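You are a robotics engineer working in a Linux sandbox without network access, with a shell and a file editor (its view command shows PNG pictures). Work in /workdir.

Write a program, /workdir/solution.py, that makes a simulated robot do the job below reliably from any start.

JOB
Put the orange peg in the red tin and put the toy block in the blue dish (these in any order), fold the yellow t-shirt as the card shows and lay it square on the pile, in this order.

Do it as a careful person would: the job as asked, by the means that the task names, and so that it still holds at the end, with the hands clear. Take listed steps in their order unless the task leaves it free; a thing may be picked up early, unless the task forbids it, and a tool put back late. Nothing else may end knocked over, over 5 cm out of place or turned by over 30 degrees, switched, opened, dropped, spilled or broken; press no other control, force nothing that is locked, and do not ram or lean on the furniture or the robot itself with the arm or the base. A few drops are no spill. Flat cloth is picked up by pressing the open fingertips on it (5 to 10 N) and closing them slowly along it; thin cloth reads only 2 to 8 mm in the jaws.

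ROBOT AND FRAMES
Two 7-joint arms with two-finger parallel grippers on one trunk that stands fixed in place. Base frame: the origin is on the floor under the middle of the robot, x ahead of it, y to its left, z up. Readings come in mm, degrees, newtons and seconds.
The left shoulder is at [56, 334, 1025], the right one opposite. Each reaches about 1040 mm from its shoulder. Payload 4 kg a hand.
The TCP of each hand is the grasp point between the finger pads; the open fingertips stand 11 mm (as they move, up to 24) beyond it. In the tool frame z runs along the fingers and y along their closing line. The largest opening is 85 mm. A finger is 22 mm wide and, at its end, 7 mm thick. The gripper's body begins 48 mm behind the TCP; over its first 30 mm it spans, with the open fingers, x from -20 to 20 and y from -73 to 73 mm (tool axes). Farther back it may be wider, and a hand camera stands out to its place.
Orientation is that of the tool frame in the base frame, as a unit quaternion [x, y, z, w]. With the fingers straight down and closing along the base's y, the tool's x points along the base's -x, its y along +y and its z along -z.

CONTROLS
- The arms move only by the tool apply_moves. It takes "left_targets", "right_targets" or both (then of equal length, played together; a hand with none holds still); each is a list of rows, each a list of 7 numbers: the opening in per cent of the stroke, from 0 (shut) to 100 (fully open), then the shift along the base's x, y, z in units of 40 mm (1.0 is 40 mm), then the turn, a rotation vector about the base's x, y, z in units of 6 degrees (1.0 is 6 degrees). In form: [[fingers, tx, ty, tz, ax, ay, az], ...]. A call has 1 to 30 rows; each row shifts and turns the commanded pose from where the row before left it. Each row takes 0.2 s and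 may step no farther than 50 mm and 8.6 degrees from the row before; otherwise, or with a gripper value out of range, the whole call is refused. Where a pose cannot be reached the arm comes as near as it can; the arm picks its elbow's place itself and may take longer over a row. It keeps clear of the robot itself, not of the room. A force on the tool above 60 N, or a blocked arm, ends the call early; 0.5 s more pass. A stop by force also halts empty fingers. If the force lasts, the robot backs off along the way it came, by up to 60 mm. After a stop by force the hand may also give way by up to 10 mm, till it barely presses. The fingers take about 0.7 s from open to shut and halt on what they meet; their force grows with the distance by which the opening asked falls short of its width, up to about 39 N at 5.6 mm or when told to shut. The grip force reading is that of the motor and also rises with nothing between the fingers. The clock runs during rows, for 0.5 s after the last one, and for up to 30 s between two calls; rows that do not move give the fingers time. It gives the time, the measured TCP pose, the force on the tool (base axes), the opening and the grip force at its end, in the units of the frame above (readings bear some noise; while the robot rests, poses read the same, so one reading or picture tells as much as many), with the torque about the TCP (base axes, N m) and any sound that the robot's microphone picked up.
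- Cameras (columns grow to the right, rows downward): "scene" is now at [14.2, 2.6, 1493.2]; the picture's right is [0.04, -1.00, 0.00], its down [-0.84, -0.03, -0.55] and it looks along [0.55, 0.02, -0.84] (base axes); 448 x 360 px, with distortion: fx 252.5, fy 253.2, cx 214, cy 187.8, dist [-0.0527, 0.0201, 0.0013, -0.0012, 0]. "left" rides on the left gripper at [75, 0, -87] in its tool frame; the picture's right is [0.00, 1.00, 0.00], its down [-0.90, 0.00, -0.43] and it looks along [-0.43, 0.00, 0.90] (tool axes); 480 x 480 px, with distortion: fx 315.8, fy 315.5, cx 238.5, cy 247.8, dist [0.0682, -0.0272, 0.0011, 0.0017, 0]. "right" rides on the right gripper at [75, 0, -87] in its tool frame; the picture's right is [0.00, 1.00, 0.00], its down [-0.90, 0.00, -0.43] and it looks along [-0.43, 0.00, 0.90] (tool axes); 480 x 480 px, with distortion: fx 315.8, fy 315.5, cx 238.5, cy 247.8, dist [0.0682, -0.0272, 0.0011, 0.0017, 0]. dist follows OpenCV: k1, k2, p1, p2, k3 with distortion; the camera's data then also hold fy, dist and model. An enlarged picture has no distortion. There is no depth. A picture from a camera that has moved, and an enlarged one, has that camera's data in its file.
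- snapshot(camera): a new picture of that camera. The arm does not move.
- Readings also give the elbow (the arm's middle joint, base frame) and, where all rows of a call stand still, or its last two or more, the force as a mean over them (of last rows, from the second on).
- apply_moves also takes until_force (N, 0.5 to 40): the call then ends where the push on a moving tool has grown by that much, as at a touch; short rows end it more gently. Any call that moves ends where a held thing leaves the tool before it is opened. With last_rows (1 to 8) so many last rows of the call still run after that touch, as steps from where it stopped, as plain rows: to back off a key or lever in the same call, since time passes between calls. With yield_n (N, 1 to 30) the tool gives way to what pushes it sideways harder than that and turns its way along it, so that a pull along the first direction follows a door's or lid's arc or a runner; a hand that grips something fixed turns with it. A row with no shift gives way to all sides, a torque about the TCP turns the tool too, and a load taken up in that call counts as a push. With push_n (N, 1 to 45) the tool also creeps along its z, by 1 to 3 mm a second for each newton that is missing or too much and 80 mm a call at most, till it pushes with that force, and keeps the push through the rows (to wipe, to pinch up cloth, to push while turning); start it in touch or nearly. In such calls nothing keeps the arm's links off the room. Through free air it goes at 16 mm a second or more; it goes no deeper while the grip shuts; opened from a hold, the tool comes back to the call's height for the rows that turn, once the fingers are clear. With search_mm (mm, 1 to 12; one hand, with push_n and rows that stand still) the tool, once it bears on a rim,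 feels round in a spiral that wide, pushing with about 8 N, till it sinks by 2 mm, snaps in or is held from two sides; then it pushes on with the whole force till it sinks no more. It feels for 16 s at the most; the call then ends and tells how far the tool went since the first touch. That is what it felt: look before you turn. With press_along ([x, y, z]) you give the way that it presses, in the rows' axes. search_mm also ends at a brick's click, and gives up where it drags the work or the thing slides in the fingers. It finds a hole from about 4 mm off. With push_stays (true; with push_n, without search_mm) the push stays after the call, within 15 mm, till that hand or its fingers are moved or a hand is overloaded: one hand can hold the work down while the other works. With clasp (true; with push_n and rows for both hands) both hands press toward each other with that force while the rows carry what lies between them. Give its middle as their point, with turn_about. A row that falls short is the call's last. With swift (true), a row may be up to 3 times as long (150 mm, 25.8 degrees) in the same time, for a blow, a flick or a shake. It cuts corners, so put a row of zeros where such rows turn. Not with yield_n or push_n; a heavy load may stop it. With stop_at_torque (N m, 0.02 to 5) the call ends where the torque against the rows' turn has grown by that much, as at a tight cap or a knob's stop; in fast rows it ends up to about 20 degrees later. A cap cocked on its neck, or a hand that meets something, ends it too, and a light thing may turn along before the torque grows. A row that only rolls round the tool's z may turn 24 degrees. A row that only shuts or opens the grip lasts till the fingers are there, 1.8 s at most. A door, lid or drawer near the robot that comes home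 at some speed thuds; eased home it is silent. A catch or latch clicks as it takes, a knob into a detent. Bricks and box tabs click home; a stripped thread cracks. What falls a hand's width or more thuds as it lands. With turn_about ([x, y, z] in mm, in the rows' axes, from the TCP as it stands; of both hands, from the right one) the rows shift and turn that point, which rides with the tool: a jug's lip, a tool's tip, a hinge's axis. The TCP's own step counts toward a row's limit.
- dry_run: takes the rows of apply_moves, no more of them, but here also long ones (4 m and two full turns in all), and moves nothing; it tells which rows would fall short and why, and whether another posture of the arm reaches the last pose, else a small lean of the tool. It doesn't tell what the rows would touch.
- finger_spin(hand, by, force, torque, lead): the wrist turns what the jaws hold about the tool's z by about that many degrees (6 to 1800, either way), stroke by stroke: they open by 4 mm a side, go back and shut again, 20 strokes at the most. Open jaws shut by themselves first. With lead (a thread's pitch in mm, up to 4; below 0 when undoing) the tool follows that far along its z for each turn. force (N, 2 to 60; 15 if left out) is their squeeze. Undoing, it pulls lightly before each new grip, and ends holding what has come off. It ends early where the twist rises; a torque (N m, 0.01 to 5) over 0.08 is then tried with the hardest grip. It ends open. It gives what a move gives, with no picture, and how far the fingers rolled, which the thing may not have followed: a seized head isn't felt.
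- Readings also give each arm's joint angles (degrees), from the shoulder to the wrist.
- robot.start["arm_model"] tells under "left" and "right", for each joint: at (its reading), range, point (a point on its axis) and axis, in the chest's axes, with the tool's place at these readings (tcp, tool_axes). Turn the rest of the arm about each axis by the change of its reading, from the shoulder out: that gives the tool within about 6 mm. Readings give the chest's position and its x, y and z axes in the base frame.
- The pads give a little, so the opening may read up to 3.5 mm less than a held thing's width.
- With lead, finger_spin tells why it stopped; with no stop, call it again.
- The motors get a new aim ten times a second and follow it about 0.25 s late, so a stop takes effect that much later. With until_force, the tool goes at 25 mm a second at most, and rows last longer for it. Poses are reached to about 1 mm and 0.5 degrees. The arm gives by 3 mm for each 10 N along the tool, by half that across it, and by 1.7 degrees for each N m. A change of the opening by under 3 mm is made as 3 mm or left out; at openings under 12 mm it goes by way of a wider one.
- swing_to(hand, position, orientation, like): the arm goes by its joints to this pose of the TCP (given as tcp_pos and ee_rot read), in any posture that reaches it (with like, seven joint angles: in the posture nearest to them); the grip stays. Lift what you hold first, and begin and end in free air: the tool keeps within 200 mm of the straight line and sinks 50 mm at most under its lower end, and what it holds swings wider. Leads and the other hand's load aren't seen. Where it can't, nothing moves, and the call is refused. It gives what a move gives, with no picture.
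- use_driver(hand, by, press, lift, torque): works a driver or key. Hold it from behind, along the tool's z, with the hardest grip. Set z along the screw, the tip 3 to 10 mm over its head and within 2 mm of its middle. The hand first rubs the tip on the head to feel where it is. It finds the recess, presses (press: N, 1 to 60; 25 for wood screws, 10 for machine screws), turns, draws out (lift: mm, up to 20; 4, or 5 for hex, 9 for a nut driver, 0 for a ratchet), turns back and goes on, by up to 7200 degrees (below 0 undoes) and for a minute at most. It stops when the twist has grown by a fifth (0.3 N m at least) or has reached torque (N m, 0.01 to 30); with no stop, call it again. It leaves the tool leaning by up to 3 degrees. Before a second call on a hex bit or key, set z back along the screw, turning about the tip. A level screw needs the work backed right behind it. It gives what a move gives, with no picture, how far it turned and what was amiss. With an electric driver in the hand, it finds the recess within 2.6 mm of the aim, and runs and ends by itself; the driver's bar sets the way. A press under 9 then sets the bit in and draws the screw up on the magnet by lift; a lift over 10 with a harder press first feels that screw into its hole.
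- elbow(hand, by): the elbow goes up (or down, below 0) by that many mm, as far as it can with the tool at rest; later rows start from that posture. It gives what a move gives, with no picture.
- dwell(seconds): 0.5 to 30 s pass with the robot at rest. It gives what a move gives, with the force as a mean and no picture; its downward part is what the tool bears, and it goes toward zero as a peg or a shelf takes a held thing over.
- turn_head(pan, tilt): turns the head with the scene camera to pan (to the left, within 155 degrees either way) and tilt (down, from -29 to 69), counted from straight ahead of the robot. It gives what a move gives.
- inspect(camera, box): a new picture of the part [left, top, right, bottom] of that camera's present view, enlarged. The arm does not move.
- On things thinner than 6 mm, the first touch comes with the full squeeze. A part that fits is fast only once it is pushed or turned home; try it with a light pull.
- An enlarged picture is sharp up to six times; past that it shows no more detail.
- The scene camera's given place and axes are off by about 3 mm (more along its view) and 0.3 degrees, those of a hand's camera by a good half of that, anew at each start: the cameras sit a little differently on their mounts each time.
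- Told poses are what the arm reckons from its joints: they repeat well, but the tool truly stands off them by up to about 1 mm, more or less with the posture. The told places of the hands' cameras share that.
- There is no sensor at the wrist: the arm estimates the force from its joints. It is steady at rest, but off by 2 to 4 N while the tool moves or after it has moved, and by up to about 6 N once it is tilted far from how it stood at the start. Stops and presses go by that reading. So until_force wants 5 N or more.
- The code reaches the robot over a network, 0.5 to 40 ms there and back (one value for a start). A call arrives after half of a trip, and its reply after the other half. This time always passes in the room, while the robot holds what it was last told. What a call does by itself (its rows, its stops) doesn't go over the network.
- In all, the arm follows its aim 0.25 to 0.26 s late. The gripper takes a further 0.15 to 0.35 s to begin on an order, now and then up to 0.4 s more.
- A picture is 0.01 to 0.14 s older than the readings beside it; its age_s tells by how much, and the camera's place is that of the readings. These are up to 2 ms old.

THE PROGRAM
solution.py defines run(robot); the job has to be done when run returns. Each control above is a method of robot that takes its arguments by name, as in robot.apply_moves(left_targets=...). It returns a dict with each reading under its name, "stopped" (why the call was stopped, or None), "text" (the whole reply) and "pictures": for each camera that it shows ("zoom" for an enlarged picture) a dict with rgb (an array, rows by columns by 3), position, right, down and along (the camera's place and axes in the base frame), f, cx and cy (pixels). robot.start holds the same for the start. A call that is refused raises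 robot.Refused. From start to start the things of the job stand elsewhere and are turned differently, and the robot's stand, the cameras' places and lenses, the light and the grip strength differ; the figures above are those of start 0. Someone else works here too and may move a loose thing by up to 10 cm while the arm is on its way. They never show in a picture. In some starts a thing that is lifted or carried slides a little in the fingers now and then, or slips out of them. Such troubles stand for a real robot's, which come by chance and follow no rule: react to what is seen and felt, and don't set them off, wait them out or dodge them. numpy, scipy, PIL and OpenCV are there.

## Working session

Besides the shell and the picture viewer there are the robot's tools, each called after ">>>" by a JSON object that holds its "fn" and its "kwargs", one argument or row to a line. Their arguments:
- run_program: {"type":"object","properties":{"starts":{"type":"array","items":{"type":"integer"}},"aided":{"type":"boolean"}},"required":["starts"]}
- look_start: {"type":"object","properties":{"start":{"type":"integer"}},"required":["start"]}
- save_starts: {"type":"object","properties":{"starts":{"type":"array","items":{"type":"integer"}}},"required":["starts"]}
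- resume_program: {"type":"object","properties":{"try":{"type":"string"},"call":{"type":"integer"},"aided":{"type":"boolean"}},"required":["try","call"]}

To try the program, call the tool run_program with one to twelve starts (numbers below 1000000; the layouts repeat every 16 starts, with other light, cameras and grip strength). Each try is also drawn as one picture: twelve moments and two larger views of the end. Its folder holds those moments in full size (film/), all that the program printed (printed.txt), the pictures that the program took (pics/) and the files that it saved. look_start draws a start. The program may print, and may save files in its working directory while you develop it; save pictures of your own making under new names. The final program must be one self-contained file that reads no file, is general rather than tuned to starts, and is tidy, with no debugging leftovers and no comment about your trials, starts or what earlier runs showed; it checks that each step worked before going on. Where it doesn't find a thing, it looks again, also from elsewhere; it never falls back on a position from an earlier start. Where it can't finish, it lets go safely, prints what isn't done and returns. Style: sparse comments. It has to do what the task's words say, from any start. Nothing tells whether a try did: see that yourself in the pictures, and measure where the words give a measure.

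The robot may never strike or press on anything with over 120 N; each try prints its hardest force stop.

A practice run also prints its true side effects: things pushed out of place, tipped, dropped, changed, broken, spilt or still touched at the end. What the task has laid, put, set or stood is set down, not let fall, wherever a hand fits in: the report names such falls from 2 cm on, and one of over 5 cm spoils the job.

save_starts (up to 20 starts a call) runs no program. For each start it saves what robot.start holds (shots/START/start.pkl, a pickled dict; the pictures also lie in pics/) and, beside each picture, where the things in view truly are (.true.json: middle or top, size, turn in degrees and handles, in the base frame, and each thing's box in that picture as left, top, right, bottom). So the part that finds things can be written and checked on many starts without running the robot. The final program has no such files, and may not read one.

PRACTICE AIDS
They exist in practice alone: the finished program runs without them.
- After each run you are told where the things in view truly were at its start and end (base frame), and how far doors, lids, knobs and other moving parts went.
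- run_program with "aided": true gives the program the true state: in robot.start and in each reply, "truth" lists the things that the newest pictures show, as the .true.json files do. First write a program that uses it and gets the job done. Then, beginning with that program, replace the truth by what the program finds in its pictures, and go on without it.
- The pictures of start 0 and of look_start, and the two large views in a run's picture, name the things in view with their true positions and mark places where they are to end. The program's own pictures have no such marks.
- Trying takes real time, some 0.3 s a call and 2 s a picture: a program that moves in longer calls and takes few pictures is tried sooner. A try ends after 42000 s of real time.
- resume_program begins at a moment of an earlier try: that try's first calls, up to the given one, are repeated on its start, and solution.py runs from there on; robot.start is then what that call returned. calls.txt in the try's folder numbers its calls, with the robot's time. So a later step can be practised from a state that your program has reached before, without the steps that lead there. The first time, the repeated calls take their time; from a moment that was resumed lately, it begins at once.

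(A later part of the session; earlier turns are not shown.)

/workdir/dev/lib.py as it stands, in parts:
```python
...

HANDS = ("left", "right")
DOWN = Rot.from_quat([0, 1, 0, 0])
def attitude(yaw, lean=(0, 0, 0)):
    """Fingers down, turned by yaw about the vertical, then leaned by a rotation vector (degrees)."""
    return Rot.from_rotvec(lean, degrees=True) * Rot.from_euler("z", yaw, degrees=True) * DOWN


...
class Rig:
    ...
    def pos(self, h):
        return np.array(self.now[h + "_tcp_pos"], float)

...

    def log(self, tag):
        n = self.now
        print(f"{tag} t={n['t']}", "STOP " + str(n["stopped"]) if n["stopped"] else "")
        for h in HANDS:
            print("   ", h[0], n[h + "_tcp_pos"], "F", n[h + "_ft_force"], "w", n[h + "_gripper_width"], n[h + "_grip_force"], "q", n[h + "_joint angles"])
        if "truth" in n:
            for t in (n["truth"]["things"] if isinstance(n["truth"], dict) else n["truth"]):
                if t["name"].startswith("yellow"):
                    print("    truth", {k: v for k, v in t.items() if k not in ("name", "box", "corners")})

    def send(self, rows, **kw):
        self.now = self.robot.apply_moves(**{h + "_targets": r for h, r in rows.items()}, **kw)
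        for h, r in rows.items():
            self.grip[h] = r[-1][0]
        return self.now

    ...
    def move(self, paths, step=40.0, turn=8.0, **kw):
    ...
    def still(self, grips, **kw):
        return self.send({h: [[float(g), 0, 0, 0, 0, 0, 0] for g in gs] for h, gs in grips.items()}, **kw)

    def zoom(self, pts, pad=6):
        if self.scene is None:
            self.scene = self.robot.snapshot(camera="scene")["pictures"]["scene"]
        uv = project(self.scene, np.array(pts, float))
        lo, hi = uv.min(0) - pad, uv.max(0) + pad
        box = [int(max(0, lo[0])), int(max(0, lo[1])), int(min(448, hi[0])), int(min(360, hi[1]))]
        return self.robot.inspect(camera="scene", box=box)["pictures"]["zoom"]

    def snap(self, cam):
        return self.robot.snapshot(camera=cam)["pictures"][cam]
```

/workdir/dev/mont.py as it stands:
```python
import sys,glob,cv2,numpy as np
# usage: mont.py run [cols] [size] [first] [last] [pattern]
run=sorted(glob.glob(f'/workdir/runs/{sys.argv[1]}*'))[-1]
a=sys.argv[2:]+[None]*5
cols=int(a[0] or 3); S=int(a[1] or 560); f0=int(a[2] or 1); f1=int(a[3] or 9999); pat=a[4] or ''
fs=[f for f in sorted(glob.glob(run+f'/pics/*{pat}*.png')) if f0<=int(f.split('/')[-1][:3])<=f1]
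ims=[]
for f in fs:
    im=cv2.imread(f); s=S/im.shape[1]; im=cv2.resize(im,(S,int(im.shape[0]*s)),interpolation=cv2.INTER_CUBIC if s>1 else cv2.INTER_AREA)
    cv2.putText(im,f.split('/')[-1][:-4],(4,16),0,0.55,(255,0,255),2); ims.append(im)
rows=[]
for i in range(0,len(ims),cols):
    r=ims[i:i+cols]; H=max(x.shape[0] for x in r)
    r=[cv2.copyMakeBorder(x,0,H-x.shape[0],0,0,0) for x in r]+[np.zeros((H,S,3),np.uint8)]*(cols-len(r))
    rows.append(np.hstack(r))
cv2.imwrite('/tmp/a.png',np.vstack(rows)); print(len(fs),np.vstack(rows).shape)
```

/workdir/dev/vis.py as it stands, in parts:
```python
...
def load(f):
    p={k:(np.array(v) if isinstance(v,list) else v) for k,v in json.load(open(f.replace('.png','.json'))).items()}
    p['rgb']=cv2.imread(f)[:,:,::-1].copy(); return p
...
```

>>> {"fn": "resume_program", "kwargs": {
  "try": "003_start1",
  "call": 15,
  "aided": true
}}

```text
start 1: the program ran to its end; ended at 40 s after 18 calls; force stops 0; side effects: kt tee is still touched; picture: runs/004_start1/film.png
truly, at the start (base frame, mm): orange peg middle [466.0, 226.0, 748.0], turned 7.0 degrees; red tin top [501.0, 402.0, 744.0], turned -116.0 degrees; toy block middle [700.0, -307.0, 756.0], turned -131.0 degrees; blue dish top [695.0, -420.0, 744.0], turned -90.0 degrees; yellow t-shirt middle [625.0, -10.0, 742.0], its own corners (two of the hem, then the upper outer ends) [[420.0, 141.0, 742.0], [420.0, -161.0, 743.0], [726.0, -240.0, 743.0], [726.0, 220.0, 743.0]], the middle of its top edge [805.0, -10.0, 742.0], 100% lying open; folded green t-shirt middle [531.0, -380.0, 791.0], turned -90.0 degrees; folded cream t-shirt middle [532.0, -375.0, 770.0], turned -89.0 degrees; folded blue t-shirt middle [527.0, -381.0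, 750.0], turned -91.0 degrees; red tin middle [501.0, 402.0, 760.0], turned -116.0 degrees; blue dish middle [695.0, -420.0, 750.0], turned -90.0 degrees
truly, at the end (base frame, mm): orange peg middle [466.0, 226.0, 748.0], turned 7.0 degrees; toy block middle [700.0, -307.0, 756.0], turned -131.0 degrees; blue dish top [695.0, -420.0, 744.0], turned -90.0 degrees; yellow t-shirt middle [558.0, -5.0, 744.0], its own corners (two of the hem, then the upper outer ends) [[757.0, 133.0, 743.0], [758.0, -146.0, 750.0], [483.0, -183.0, 741.0], [478.0, 173.0, 741.0]], the middle of its top edge [391.0, -8.0, 741.0], 96% lying open; folded cream t-shirt middle [532.0, -375.0, 770.0], turned -89.0 degrees; folded blue t-shirt middle [527.0, -381.0, 750.0], turned -91.0 degrees; folded green t-shirt middle [531.0, -380.0, 791.0], turned -90.0 degrees; red tin middle [501.0, 402.0, 760.0], turned -116.0 degrees; blue dish middle [695.0, -420.0, 750.0], turned -90.0 degrees
 the base axes)
right hand would fall short: row 4 (row 4: the arm would meet the other arm; short by 56.0 mm and 13.0 degrees; no clear posture reaches the last pose from here; it does with the tool turned by [0.0, 11.0, -11.0] degrees about the base axes)
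far t=27.4 
    l [789.6, 114.8, 1125.6] F [0.0, -0.8, 1.5] w 3.2 24.6 q [24.5, 37.7, 6.0, 51.5, 11.9, 53.6, -114.9]
    r [790.0, -135.1, 1125.7] F [1.6, 1.2, 0.3] w 3.2 24.3 q [22.7, 36.6, 6.1, 53.4, 10.6, 52.4, -112.4]
    truth {'centre': [814.0, -8.0, 978.0], 'top_z': 1133.0, 'own_corners': [[820.0, 141.0, 780.0], [825.0, -148.0, 776.0], [764.0, -197.0, 1045.0], [752.0, 163.0, 1051.0]], 'lies_open': 0.18, 'neck': [832.0, -10.0, 1111.0]}
mid t=30.4 
    l [599.3, 115.3, 930.3] F [0.5, -0.5, 1.1] w 3.2 24.9 q [55.8, 29.3, 33.1, 111.5, 26.5, 9.0, -145.9]
    r [600.3, -135.1, 929.6] F [0.8, 1.7, 0.8] w 3.2 25.1 q [53.9, 28.6, 33.4, 113.5, 27.4, 6.6, -145.3]
    truth {'centre': [650.0, -7.0, 812.0], 'top_z': 939.0, 'own_corners': [[771.0, 137.0, 742.0], [773.0, -145.0, 749.0], [574.0, -185.0, 843.0], [564.0, 162.0, 854.0]], 'lies_open': 0.48, 'neck': [642.0, -10.0, 917.0]}
low t=35.6 
    l [419.8, 116.0, 771.0] F [1.0, -1.6, 2.3] w 3.2 24.9 q [56.5, 45.2, 5.2, 140.8, -44.3, -41.1, -100.9]
    r [419.9, -136.0, 772.4] F [1.6, 2.8, 0.1] w 3.2 24.6 q [81.9, 54.0, 44.5, 144.4, 1.4, -32.2, -150.8]
    truth {'centre': [561.0, -6.0, 747.0], 'top_z': 791.0, 'own_corners': [[757.0, 133.0, 743.0], [760.0, -146.0, 750.0], [484.0, -183.0, 741.0], [478.0, 173.0, 741.0]], 'lies_open': 0.89, 'neck': [455.0, -11.0, 774.0]}
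open t=38.0 
    l [420.0, 116.0, 771.4] F [0.4, -0.8, 1.6] w 30.0 0.0 q [56.6, 45.1, 5.3, 140.7, -44.3, -40.9, -100.7]
    r [419.9, -136.0, 772.6] F [1.1, 0.4, 1.1] w 30.5 0.1 q [81.8, 54.0, 44.5, 144.4, 1.5, -32.2, -150.8]
    truth {'centre': [559.0, -5.0, 745.0], 'top_z': 771.0, 'own_corners': [[757.0, 133.0, 743.0], [758.0, -146.0, 750.0], [483.0, -183.0, 741.0], [478.0, 173.0, 741.0]], 'lies_open': 0.95, 'neck': [391.0, -8.0, 741.0]}
up t=39.6 
    l [405.9, 115.1, 786.2] F [0.2, -0.1, 1.8] w 30.0 0.1 q [59.5, 42.0, 5.8, 142.1, -48.0, -39.3, -99.0]
    r [411.8, -134.7, 780.8] F [-0.3, 1.2, 0.1] w 30.0 0.1 q [78.3, 48.7, 37.4, 144.9, -10.6, -30.9, -137.3]
    truth {'centre': [558.0, -5.0, 744.0], 'top_z': 767.0, 'own_corners': [[757.0, 133.0, 743.0], [758.0, -146.0, 750.0], [483.0, -183.0, 741.0], [478.0, 173.0, 741.0]], 'lies_open': 0.96, 'neck': [391.0, -8.0, 741.0]}
116.28302884101868
```

```bash
cd /workdir; head -22 runs/004_start1/printed.txt; cat runs/004_start1/calls.txt; python3 dev/mont.py 004 4 440
```

```text
30 left hand would fall short: row 5 (row 5: the arm would meet the other arm; short by 38.0 mm and 3.0 degrees; another posture of the arm reaches the last pose)
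right hand would fall short: row 5 (row 5: the arm would meet the other arm; short by 38.0 mm and 3.0 degrees; another posture of the arm reaches the last pose)
45 left hand would fall short: row 4, 5 (row 4: the arm would meet the other arm; short by 6.0 mm and 1.0 degrees; another posture of the arm reaches the last pose)
right hand would fall short: row 5 (row 5: the arm would meet the other arm; short by 87.0 mm and 10.0 degrees; another posture of the arm reaches the last pose)
60 left hand would fall short: row 4, 5 (row 4: the arm would meet the other arm; short by 35.0 mm and 5.0 degrees; another posture of the arm reaches the last pose)
right hand would fall short: row 4 (row 4: the arm would meet the other arm; short by 49.0 mm and 8.0 degrees; another posture of the arm reaches the last pose)
75 every row is in reach
90 left hand would fall short: row 3, 4, 6 (row 3: the arm would meet the other arm; short by 8.0 mm and 1.0 degrees; no clear posture reaches the last pose from here; it does with the tool turned by [0.0, 15.0, 0.0] degrees about the base axes)
right hand would fall short: row 4 (row 4: the arm would meet the other arm; short by 56.0 mm and 13.0 degrees; no clear posture reaches the last pose from here; it does with the tool turned by [0.0, 11.0, -11.0] degrees about the base axes)
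far t=27.4 
    l [789.6, 114.8, 1125.6] F [0.0, -0.8, 1.5] w 3.2 24.6 q [24.5, 37.7, 6.0, 51.5, 11.9, 53.6, -114.9]
    r [790.0, -135.1, 1125.7] F [1.6, 1.2, 0.3] w 3.2 24.3 q [22.7, 36.6, 6.1, 53.4, 10.6, 52.4, -112.4]
    truth {'centre': [814.0, -8.0, 978.0], 'top_z': 1133.0, 'own_corners': [[820.0, 141.0, 780.0], [825.0, -148.0, 776.0], [764.0, -197.0, 1045.0], [752.0, 163.0, 1051.0]], 'lies_open': 0.18, 'neck': [832.0, -10.0, 1111.0]}
mid t=30.4 
    l [599.3, 115.3, 930.3] F [0.5, -0.5, 1.1] w 3.2 24.9 q [55.8, 29.3, 33.1, 111.5, 26.5, 9.0, -145.9]
    r [600.3, -135.1, 929.6] F [0.8, 1.7, 0.8] w 3.2 25.1 q [53.9, 28.6, 33.4, 113.5, 27.4, 6.6, -145.3]
    truth {'centre': [650.0, -7.0, 812.0], 'top_z': 939.0, 'own_corners': [[771.0, 137.0, 742.0], [773.0, -145.0, 749.0], [574.0, -185.0, 843.0], [564.0, 162.0, 854.0]], 'lies_open': 0.48, 'neck': [642.0, -10.0, 917.0]}
low t=35.6 
    l [419.8, 116.0, 771.0] F [1.0, -1.6, 2.3] w 3.2 24.9 q [56.5, 45.2, 5.2, 140.8, -44.3, -41.1, -100.9]
    r [419.9, -136.0, 772.4] F [1.6, 2.8, 0.1] w 3.2 24.6 q [81.9, 54.0, 44.5, 144.4, 1.4, -32.2, -150.8]
    truth {'centre': [561.0, -6.0, 747.0], 'top_z': 791.0, 'own_corners': [[757.0, 133.0, 743.0], [760.0, -146.0, 750.0], [484.0, -183.0, 741.0], [478.0, 173.0, 741.0]], 'lies_open': 0.89, 'neck': [455.0, -11.0, 774.0]}
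open t=38.0 
1 3.9 s apply_moves
2 8.0 s apply_moves
3 10.1 s apply_moves
4 10.1 s snapshot
5 11.8 s apply_moves
6 13.1 s apply_moves
7 13.2 s snapshot
8 18.1 s apply_moves
9 18.1 s snapshot
10 19.7 s apply_moves
11 19.7 s snapshot
12 19.8 s inspect
13 25.0 s apply_moves
14 25.0 s snapshot
15 25.0 s inspect
16 25.0 s dry_run
17 25.1 s dry_run
18 25.1 s dry_run
19 25.1 s dry_run
20 25.1 s dry_run
21 27.4 s apply_moves
22 27.4 s snapshot
23 27.4 s inspect
24 30.4 s apply_moves
25 30.4 s inspect
26 35.6 s apply_moves
27 35.6 s inspect
28 35.7 s snapshot
29 38.0 s apply_moves
30 38.0 s snapshot
31 39.6 s apply_moves
32 39.6 s inspect
33 39.6 s snapshot
9 (1233, 1760, 3)
```

View /tmp/a.png

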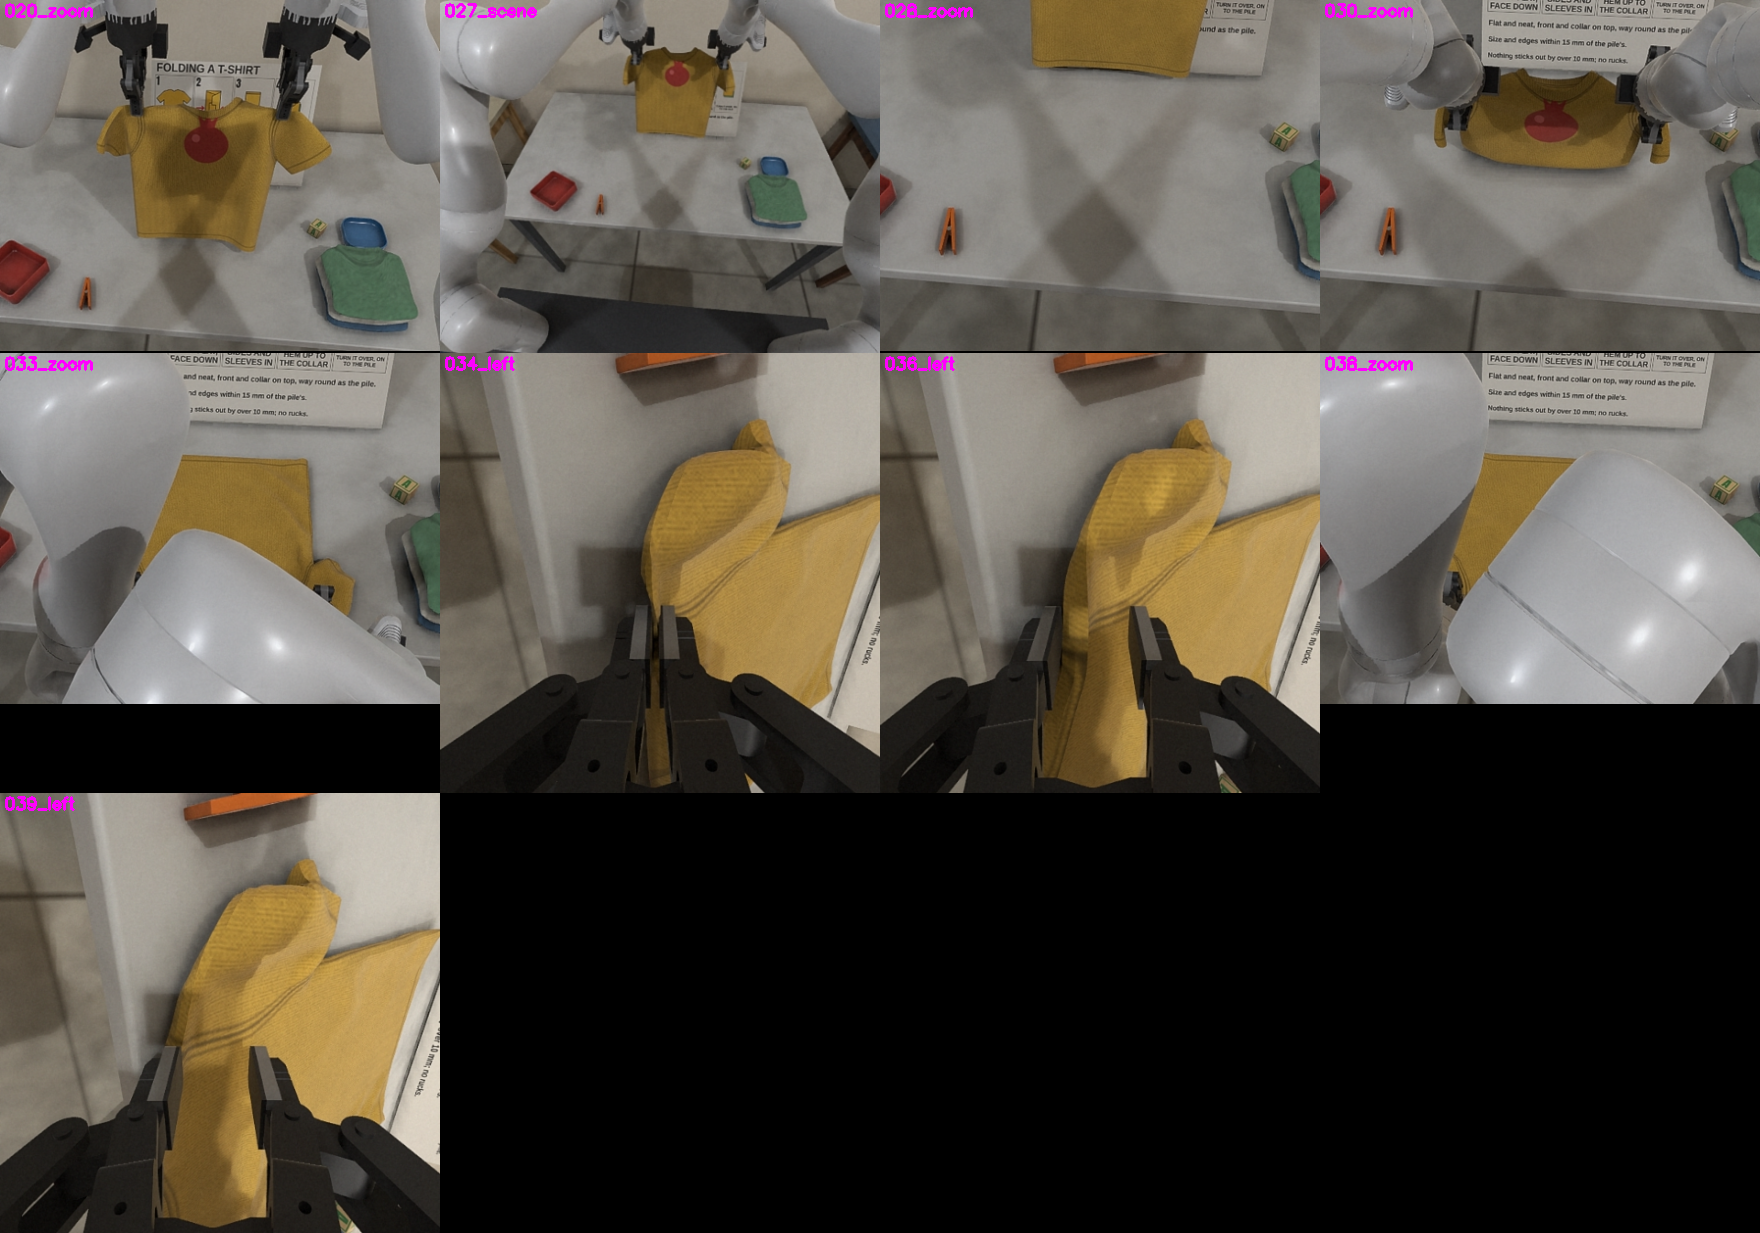

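```bash
cd /workdir; python3 - <<'E'
s=open('dev/lib.py').read()
a=s.index('    def log('); b=s.index('    def send(')
s=s[:a]+'''    def log(self, tag, q=False):
        n = self.now
        i = lambda v: [int(round(x)) for x in v]
        print(f"{tag} t={n['t']} rt={time.time()-T0:.0f}", "STOP " + str(n["stopped"])[:150] if n["stopped"] else "",
              *[f"| {h[0]} {i(n[h + '_tcp_pos'])} F{i(n[h + '_ft_force'])} w{n[h + '_gripper_width']}" + (f" q{i(n[h + '_joint angles'])} e{i(n[h + '_elbow'])}" if q else "") for h in HANDS])
        for line in n["text"].splitlines():
            if any(w in line for w in ("short", "sound", "heard", "slid")):
                print("      !", line[:200])
        if "truth" in n:
            for t in (n["truth"]["things"] if isinstance(n["truth"], dict) else n["truth"]):
                if t["name"].startswith("yellow"):
                    print("      T", i(t["centre"]), "top", t["top_z"], [i(c) for c in t["own_corners"]], "neck", i(t["neck"]), t["lies_open"])

'''+s[b:]
s=s.replace('HANDS = (','T0 = time.time()\nHANDS = (')
open('dev/lib.py','w').write(s)
E
cat > dev/e3.py <<'E'
def run(robot):
    g=Rig(robot)
    cy=-10
    S={'left':1,'right':-1}
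    A=lambda s,p=0: attitude(s*270,(0,-p,0))
    Z=lambda: g.zoom([[370,280,740],[370,-300,740],[850,250,800],[850,-270,800]])
    g.move({h:[([560,cy+s*230,1000],attitude(s*90)),([560,cy+s*230,950],attitude(s*180)),([470,cy+s*125,850],A(s),40),([432,cy+s*128,771],)] for h,s in S.items()},step=48,turn=8.5)
    g.log('near',1)
    g.still({h:[40]*4 for h in S},push_n=7)
    g.log('press')
    g.snap('left')
    g.still({h:[30,20,10,0] for h in S},push_n=7)
    g.log('shut')
    g.snap('left')
    g.move({h:[([450,cy+s*128,830],),([560,cy+s*128,1050],),([560,cy+s*128,1150],A(s,10)),([420,cy+s*128,1150],A(s,0))] for h,s in S.items()},step=25)
    g.log('hang',1); g.snap('scene');g.snap('left')
    g.move({h:[([440,cy+s*128,1110],),([560,cy+s*128,990],)] for h,s in S.items()},step=20)
    g.log('mid'); Z()
    g.move({h:[([720,cy+s*128,830],),([775,cy+s*128,775],A(s,8))] for h,s in S.items()},step=20)
    g.log('low',1); Z(); g.snap('left')
    g.still({h:[40,40] for h in S})
    g.log('open'); g.snap('left')
    g.move({h:[(g.pos(h)+[0,0,50],A(s,15)),([650,cy+s*280,1000],A(s,0))] for h,s in S.items()},step=40)
    g.log('up',1); Z(); g.snap('left')
E
cat dev/lib.py dev/e3.py > solution.py
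```

```text
(no output)
```

>>> {"fn": "run_program", "kwargs": {
  "starts": [1],
  "aided": true
}}

```text
start 1: the program ran to its end; ended at 28 s after 19 calls; force stops 0; side effects: none; picture: runs/005_start1/film.png
truly, at the start (base frame, mm): orange peg middle [466.0, 226.0, 748.0], turned 7.0 degrees; red tin top [501.0, 402.0, 744.0], turned -116.0 degrees; toy block middle [700.0, -307.0, 756.0], turned -131.0 degrees; blue dish top [695.0, -420.0, 744.0], turned -90.0 degrees; yellow t-shirt middle [625.0, -10.0, 742.0], its own corners (two of the hem, then the upper outer ends) [[420.0, 141.0, 742.0], [420.0, -161.0, 743.0], [726.0, -240.0, 743.0], [726.0, 220.0, 743.0]], the middle of its top edge [805.0, -10.0, 742.0], 100% lying open; folded green t-shirt middle [531.0, -380.0, 791.0], turned -90.0 degrees; folded cream t-shirt middle [532.0, -375.0, 770.0], turned -89.0 degrees; folded blue t-shirt middle [527.0, -381.0, 750.0], turned -91.0 degrees; red tin middle [501.0, 402.0, 760.0], turned -116.0 degrees; blue dish middle [695.0, -420.0, 750.0], turned -90.0 degrees
truly, at the end (base frame, mm): orange peg middle [466.0, 226.0, 748.0], turned 7.0 degrees; red tin top [501.0, 402.0, 744.0], turned -116.0 degrees; toy block middle [700.0, -307.0, 756.0], turned -131.0 degrees; blue dish top [695.0, -420.0, 744.0], turned -90.0 degrees; yellow t-shirt middle [600.0, -23.0, 746.0], its own corners (two of the hem, then the upper outer ends) [[777.0, 127.0, 759.0], [805.0, -151.0, 754.0], [505.0, -225.0, 769.0], [468.0, 107.0, 763.0]], the middle of its top edge [424.0, -32.0, 746.0], 91% lying open; folded green t-shirt middle [531.0, -380.0, 791.0], turned -90.0 degrees; folded cream t-shirt middle [532.0, -375.0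, 770.0], turned -89.0 degrees; blue dish middle [695.0, -420.0, 750.0], turned -90.0 degrees; folded blue t-shirt middle [527.0, -381.0, 750.0], turned -91.0 degrees; red tin middle [501.0, 402.0, 760.0], turned -116.0 degrees; folding card middle [955.0, -78.0, 873.0], turned -89.0 degrees
near t=8.1 rt=7  | l [431, 119, 771] F[1, 1, 1] w34.5 q[46, 41, 24, 111, -28, 34, -94] e[256, 135, 1342] | r [432, -139, 771] F[-1, 0, 3] w34.0 q[35, 39, 12, 112, -15, 30, -103] e[279, -183, 1352]
      T [625, -10, 742] top 748.0 [[420, 141, 742], [420, -161, 743], [726, -240, 743], [726, 220, 743]] neck [805, -10, 742] 1.0
press t=9.4 rt=16  | l [431, 119, 765] F[0, 2, 2] w34.5 | r [431, -139, 765] F[-2, 1, 7] w34.5
      T [625, -10, 742] top 748.0 [[420, 141, 742], [420, -161, 744], [726, -240, 743], [726, 220, 743]] neck [805, -10, 742] 1.0
shut t=12.1 rt=54  | l [433, 119, 766] F[1, 2, 7] w2.5 | r [433, -138, 766] F[0, 2, 6] w3.5
      T [613, -9, 742] top 755.0 [[433, 135, 741], [432, -156, 743], [714, -239, 743], [713, 221, 743]] neck [792, -9, 742] 1.0
hang t=17.2 rt=113  | l [418, 119, 1147] F[0, -2, 1] w2.5 q[54, 15, 33, 73, -8, 95, -112] e[130, 245, 1431] | r [418, -138, 1147] F[0, 1, 1] w3.2 q[41, 13, 18, 74, -4, 94, -114] e[136, -271, 1434]
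      T [409, -17, 935] top 1134.0 [[418, 135, 1122], [416, -156, 1124], [386, -179, 815], [386, 129, 811]] neck [387, -22, 755] 0.15
mid t=20.2 rt=140  | l [561, 118, 990] F[0, 0, 3] w2.5 | r [561, -138, 990] F[-1, 0, 0] w3.2
      T [519, -15, 810] top 978.0 [[561, 133, 965], [559, -156, 967], [443, -173, 746], [432, 132, 746]] neck [412, -31, 742] 0.38
low t=24.1 rt=172  | l [775, 117, 774] F[1, 2, 1] w2.5 q[24, 73, 28, 32, -26, 71, -99] e[431, 173, 1147] | r [774, -138, 774] F[0, -1, 2] w3.5 q[20, 70, 17, 36, -15, 68, -100] e[435, -197, 1163]
      T [600, -23, 746] top 771.0 [[779, 133, 749], [776, -155, 751], [505, -225, 769], [469, 107, 764]] neck [424, -32, 746] 0.86
open t=25.6 rt=184  | l [775, 117, 774] F[2, 2, 1] w34.5 | r [774, -138, 774] F[0, -1, 1] w34.5
      T [600, -23, 746] top 771.0 [[759, 134, 746], [781, -143, 764], [505, -225, 769], [468, 107, 763]] neck [424, -32, 746] 0.89
up t=28.0 rt=191  | l [649, 270, 1000] F[0, 0, 2] w34.5 q[19, 43, 31, 55, -21, 87, -84] e[337, 243, 1329] | r [650, -290, 999] F[0, 1, 0] w34.5 q[12, 42, 18, 55, -12, 85, -87] e[336, -280, 1339]
      T [600, -23, 746] top 771.0 [[777, 127, 759], [805, -151, 754], [505, -225, 769], [468, 107, 763]] neck [424, -32, 746] 0.91
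```

```bash
cd /workdir; head -8 runs/005*/printed.txt; python3 dev/mont.py 005 4 440
```

```text
near t=8.1 rt=7  | l [431, 119, 771] F[1, 1, 1] w34.5 q[46, 41, 24, 111, -28, 34, -94] e[256, 135, 1342] | r [432, -139, 771] F[-1, 0, 3] w34.0 q[35, 39, 12, 112, -15, 30, -103] e[279, -183, 1352]
      T [625, -10, 742] top 748.0 [[420, 141, 742], [420, -161, 743], [726, -240, 743], [726, 220, 743]] neck [805, -10, 742] 1.0
press t=9.4 rt=16  | l [431, 119, 765] F[0, 2, 2] w34.5 | r [431, -139, 765] F[-2, 1, 7] w34.5
      T [625, -10, 742] top 748.0 [[420, 141, 742], [420, -161, 744], [726, -240, 743], [726, 220, 743]] neck [805, -10, 742] 1.0
shut t=12.1 rt=54  | l [433, 119, 766] F[1, 2, 7] w2.5 | r [433, -138, 766] F[0, 2, 6] w3.5
      T [613, -9, 742] top 755.0 [[433, 135, 741], [432, -156, 743], [714, -239, 743], [713, 221, 743]] neck [792, -9, 742] 1.0
hang t=17.2 rt=113  | l [418, 119, 1147] F[0, -2, 1] w2.5 q[54, 15, 33, 73, -8, 95, -112] e[130, 245, 1431] | r [418, -138, 1147] F[0, 1, 1] w3.2 q[41, 13, 18, 74, -4, 94, -114] e[136, -271, 1434]
      T [409, -17, 935] top 1134.0 [[418, 135, 1122], [416, -156, 1124], [386, -179, 815], [386, 129, 811]] neck [387, -22, 755] 0.15
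10 (1320, 1760, 3)
```

View /tmp/a.png

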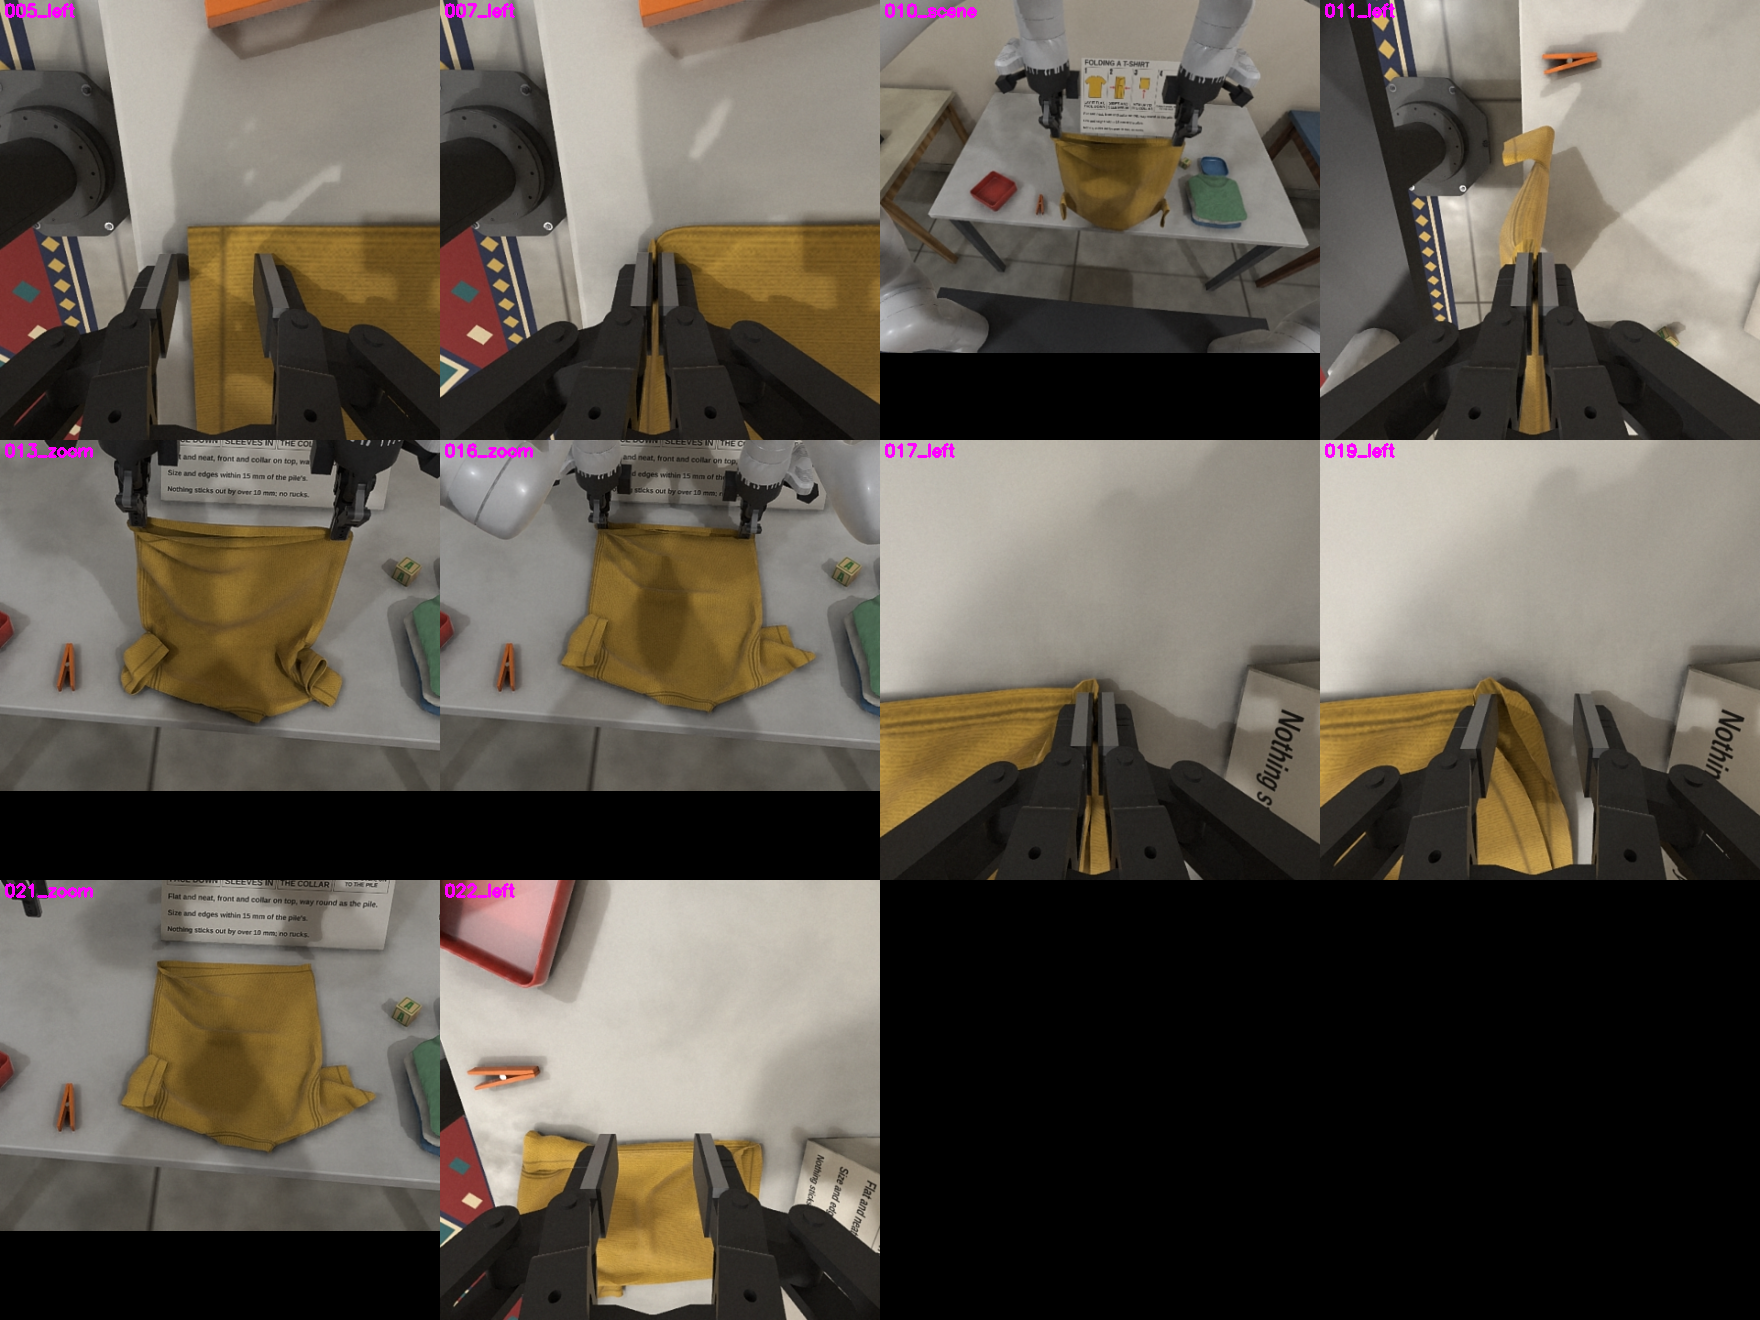

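>>> {"fn": "save_starts", "kwargs": {
  "starts": [17,33,49,65,81]
}}

```text
shots/17: start.pkl, pics/000_scene.true.json, pics/000_right.true.json, pics/000_left.true.json
shots/33: start.pkl, pics/000_scene.true.json, pics/000_right.true.json, pics/000_left.true.json
shots/49: start.pkl, pics/000_scene.true.json, pics/000_right.true.json, pics/000_left.true.json
shots/65: start.pkl, pics/000_scene.true.json, pics/000_right.true.json, pics/000_left.true.json
shots/81: start.pkl, pics/000_scene.true.json, pics/000_right.true.json, pics/000_left.true.json
```

```bash
cd /workdir; python3 -c "
import json,pickle
for i in (1,17,33,49,65,81):
    d=json.load(open(f'shots/{i}/pics/000_scene.true.json'))
    s=pickle.load(open(f'shots/{i}/start.pkl','rb'))
    print(i,s['pictures']['scene']['f'],s['pictures']['left']['f'],s['left_tcp_pos'],s['right_tcp_pos'],s['head pan, tilt'],s['left_joint angles'],[(t['name'][:8],t['centre']) for t in d['things'] if 'centre' in t and t['name'][:8] in('yellow t','orange p','folded g')])
"
```

```text
1 254.5 315.8 [495.7, 221.6, 1013.9] [524.3, -258.9, 1022.8] [5.2, 53.3] [-9.3, 24.6, -34.6, 85.9, 14.3, 73.9, 153.2] [('orange p', [466.0, 226.0, 748.0]), ('yellow t', [625.0, -10.0, 742.0]), ('folded g', [531.0, -380.0, 791.0])]
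17 184.4 315.8 [490.3, 235.4, 1020.1] [392.5, -667.2, 979.7] [2.5, 54.4] [-22.7, 29.0, -55.2, 86.2, 24.0, 77.5, 145.4] [('orange p', [466.0, 226.0, 748.0]), ('yellow t', [625.0, -10.0, 742.0]), ('folded g', [531.0, -380.0, 791.0])]
33 209.9 315.8 [523.3, 257.2, 1022.7] [502.7, -208.0, 980.8] [2.9, 55.8] [-25.3, 34.7, -60.0, 80.4, 29.9, 81.7, 145.6] [('orange p', [466.0, 226.0, 748.0]), ('yellow t', [625.0, -10.0, 742.0]), ('folded g', [530.0, -380.0, 791.0])]
49 191.6 315.8 [520.7, 158.4, 983.1] [490.6, -233.8, 1051.5] [2.2, 53.3] [-7.7, 35.9, -49.2, 80.8, 27.4, 75.4, 137.1] [('orange p', [466.0, 226.0, 748.0]), ('yellow t', [625.0, -10.0, 742.0]), ('folded g', [530.0, -380.0, 791.0])]
65 248.3 315.8 [499.0, 215.6, 1018.6] [570.4, -302.7, 974.0] [1.7, 58.5] [-10.1, 25.5, -37.4, 84.5, 15.7, 75.1, 151.2] [('orange p', [466.0, 226.0, 748.0]), ('yellow t', [625.0, -10.0, 742.0]), ('folded g', [531.0, -380.0, 791.0])]
81 191.2 315.8 [495.3, 222.9, 974.7] [528.9, -240.8, 1006.5] [8.1, 51.8] [-14.9, 29.1, -43.8, 90.5, 21.1, 69.0, 147.0] [('orange p', [466.0, 226.0, 748.0]), ('yellow t', [625.0, -10.0, 742.0]), ('folded g', [531.0, -380.0, 791.0])]
```

```bash
cd /workdir; cat >> dev/lib.py <<'E'

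def unit(v):
    v = np.asarray(v, float)
    return v / np.linalg.norm(v)


def turn(axis, deg):
    return Rot.from_rotvec(unit(axis) * deg, degrees=True)


def tool(x):
    """Fingers down with the camera on the side of the level direction x."""
    x = unit([x[0], x[1], 0])
    z = np.array([0, 0, -1.0])
    return Rot.from_matrix(np.stack([x, np.cross(z, x), z], 1))


def leaned(r, toward, deg):
    """r with its fingers swung toward a level direction."""
    return turn(np.cross([0, 0, -1], [toward[0], toward[1], 0]), deg) * r


def variant(robot):
    return {254.5: 0, 184.4: 1, 209.9: 2, 191.6: 3, 248.3: 4, 191.2: 5}[robot.start["pictures"]["scene"]["f"]]

E
cat > dev/e4.py <<'E'
def run(robot):
    g=Rig(robot)
    cy=-10
    v=[150,175,200,130][variant(robot)]
    S={'left':1,'right':-1}
    Z=lambda: g.zoom([[370,280,740],[370,-300,740],[850,250,800],[850,-270,800]])
    u=364-(v-123)*58/107
    P={};R={}
    for h,s in S.items():
        e=unit([-58,s*107,0]); n=unit([107,s*58,0])
        P[h]=np.array([420+u,cy+s*v,772])-13*n
        R[h]=leaned(tool(e),-e,20)
    A=lambda s,p=0,r=20: turn([0,1,0],-p)*leaned(tool([0,s,0]),[0,-s],r)
    g.move({h:[([560,cy+s*230,1000],attitude(s*90)),([600,cy+s*230,950],attitude(s*180)),(P[h]+[-30,0,70],R[h],40),(P[h],)] for h,s in S.items()},step=48,turn=8.5)
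    g.log('near',1)
    g.still({h:[40]*4 for h in S},push_n=7,press_along=[0,0,-1])
    g.still({h:[30,20,10,0] for h in S},push_n=7,press_along=[0,0,-1])
    g.log('shut')
    g.snap('left')
    w=abs(P['left'][1]-cy)+3
    L=u-8
    g.move({h:[([P[h][0]-15,cy+s*w,830],),([690,cy+s*w,1000],A(s)),([700,cy+s*w,775+L],),([740,cy+s*w,775+L],A(s,10))] for h,s in S.items()},step=30)
    g.log('hang',1); g.snap('scene')
    g.move({h:[([715,cy+s*w,735+L],A(s,0)),([500,cy+s*w,830],),] for h,s in S.items()},step=25)
    g.log('mid',1); Z()
    xf=385+400-u
    g.move({h:[([xf+15,cy+s*(w-3),778],A(s,5,10)),([xf,cy+s*(w-3),772],A(s,25,0))] for h,s in S.items()},step=20)
    g.log('low',1); g.snap('left')
    g.still({h:[25] for h in S})
    g.move({h:[(g.pos(h)+[-35,0,0],A(s,15,0)),(g.pos(h)+[-35,0,60],A(s,0,0)),([600,cy+s*330,1000],A(s,0,0))] for h,s in S.items()},step=30)
    g.log('up'); Z()
E
cat dev/lib.py dev/e4.py > solution.py
```

```text
(no output)
```

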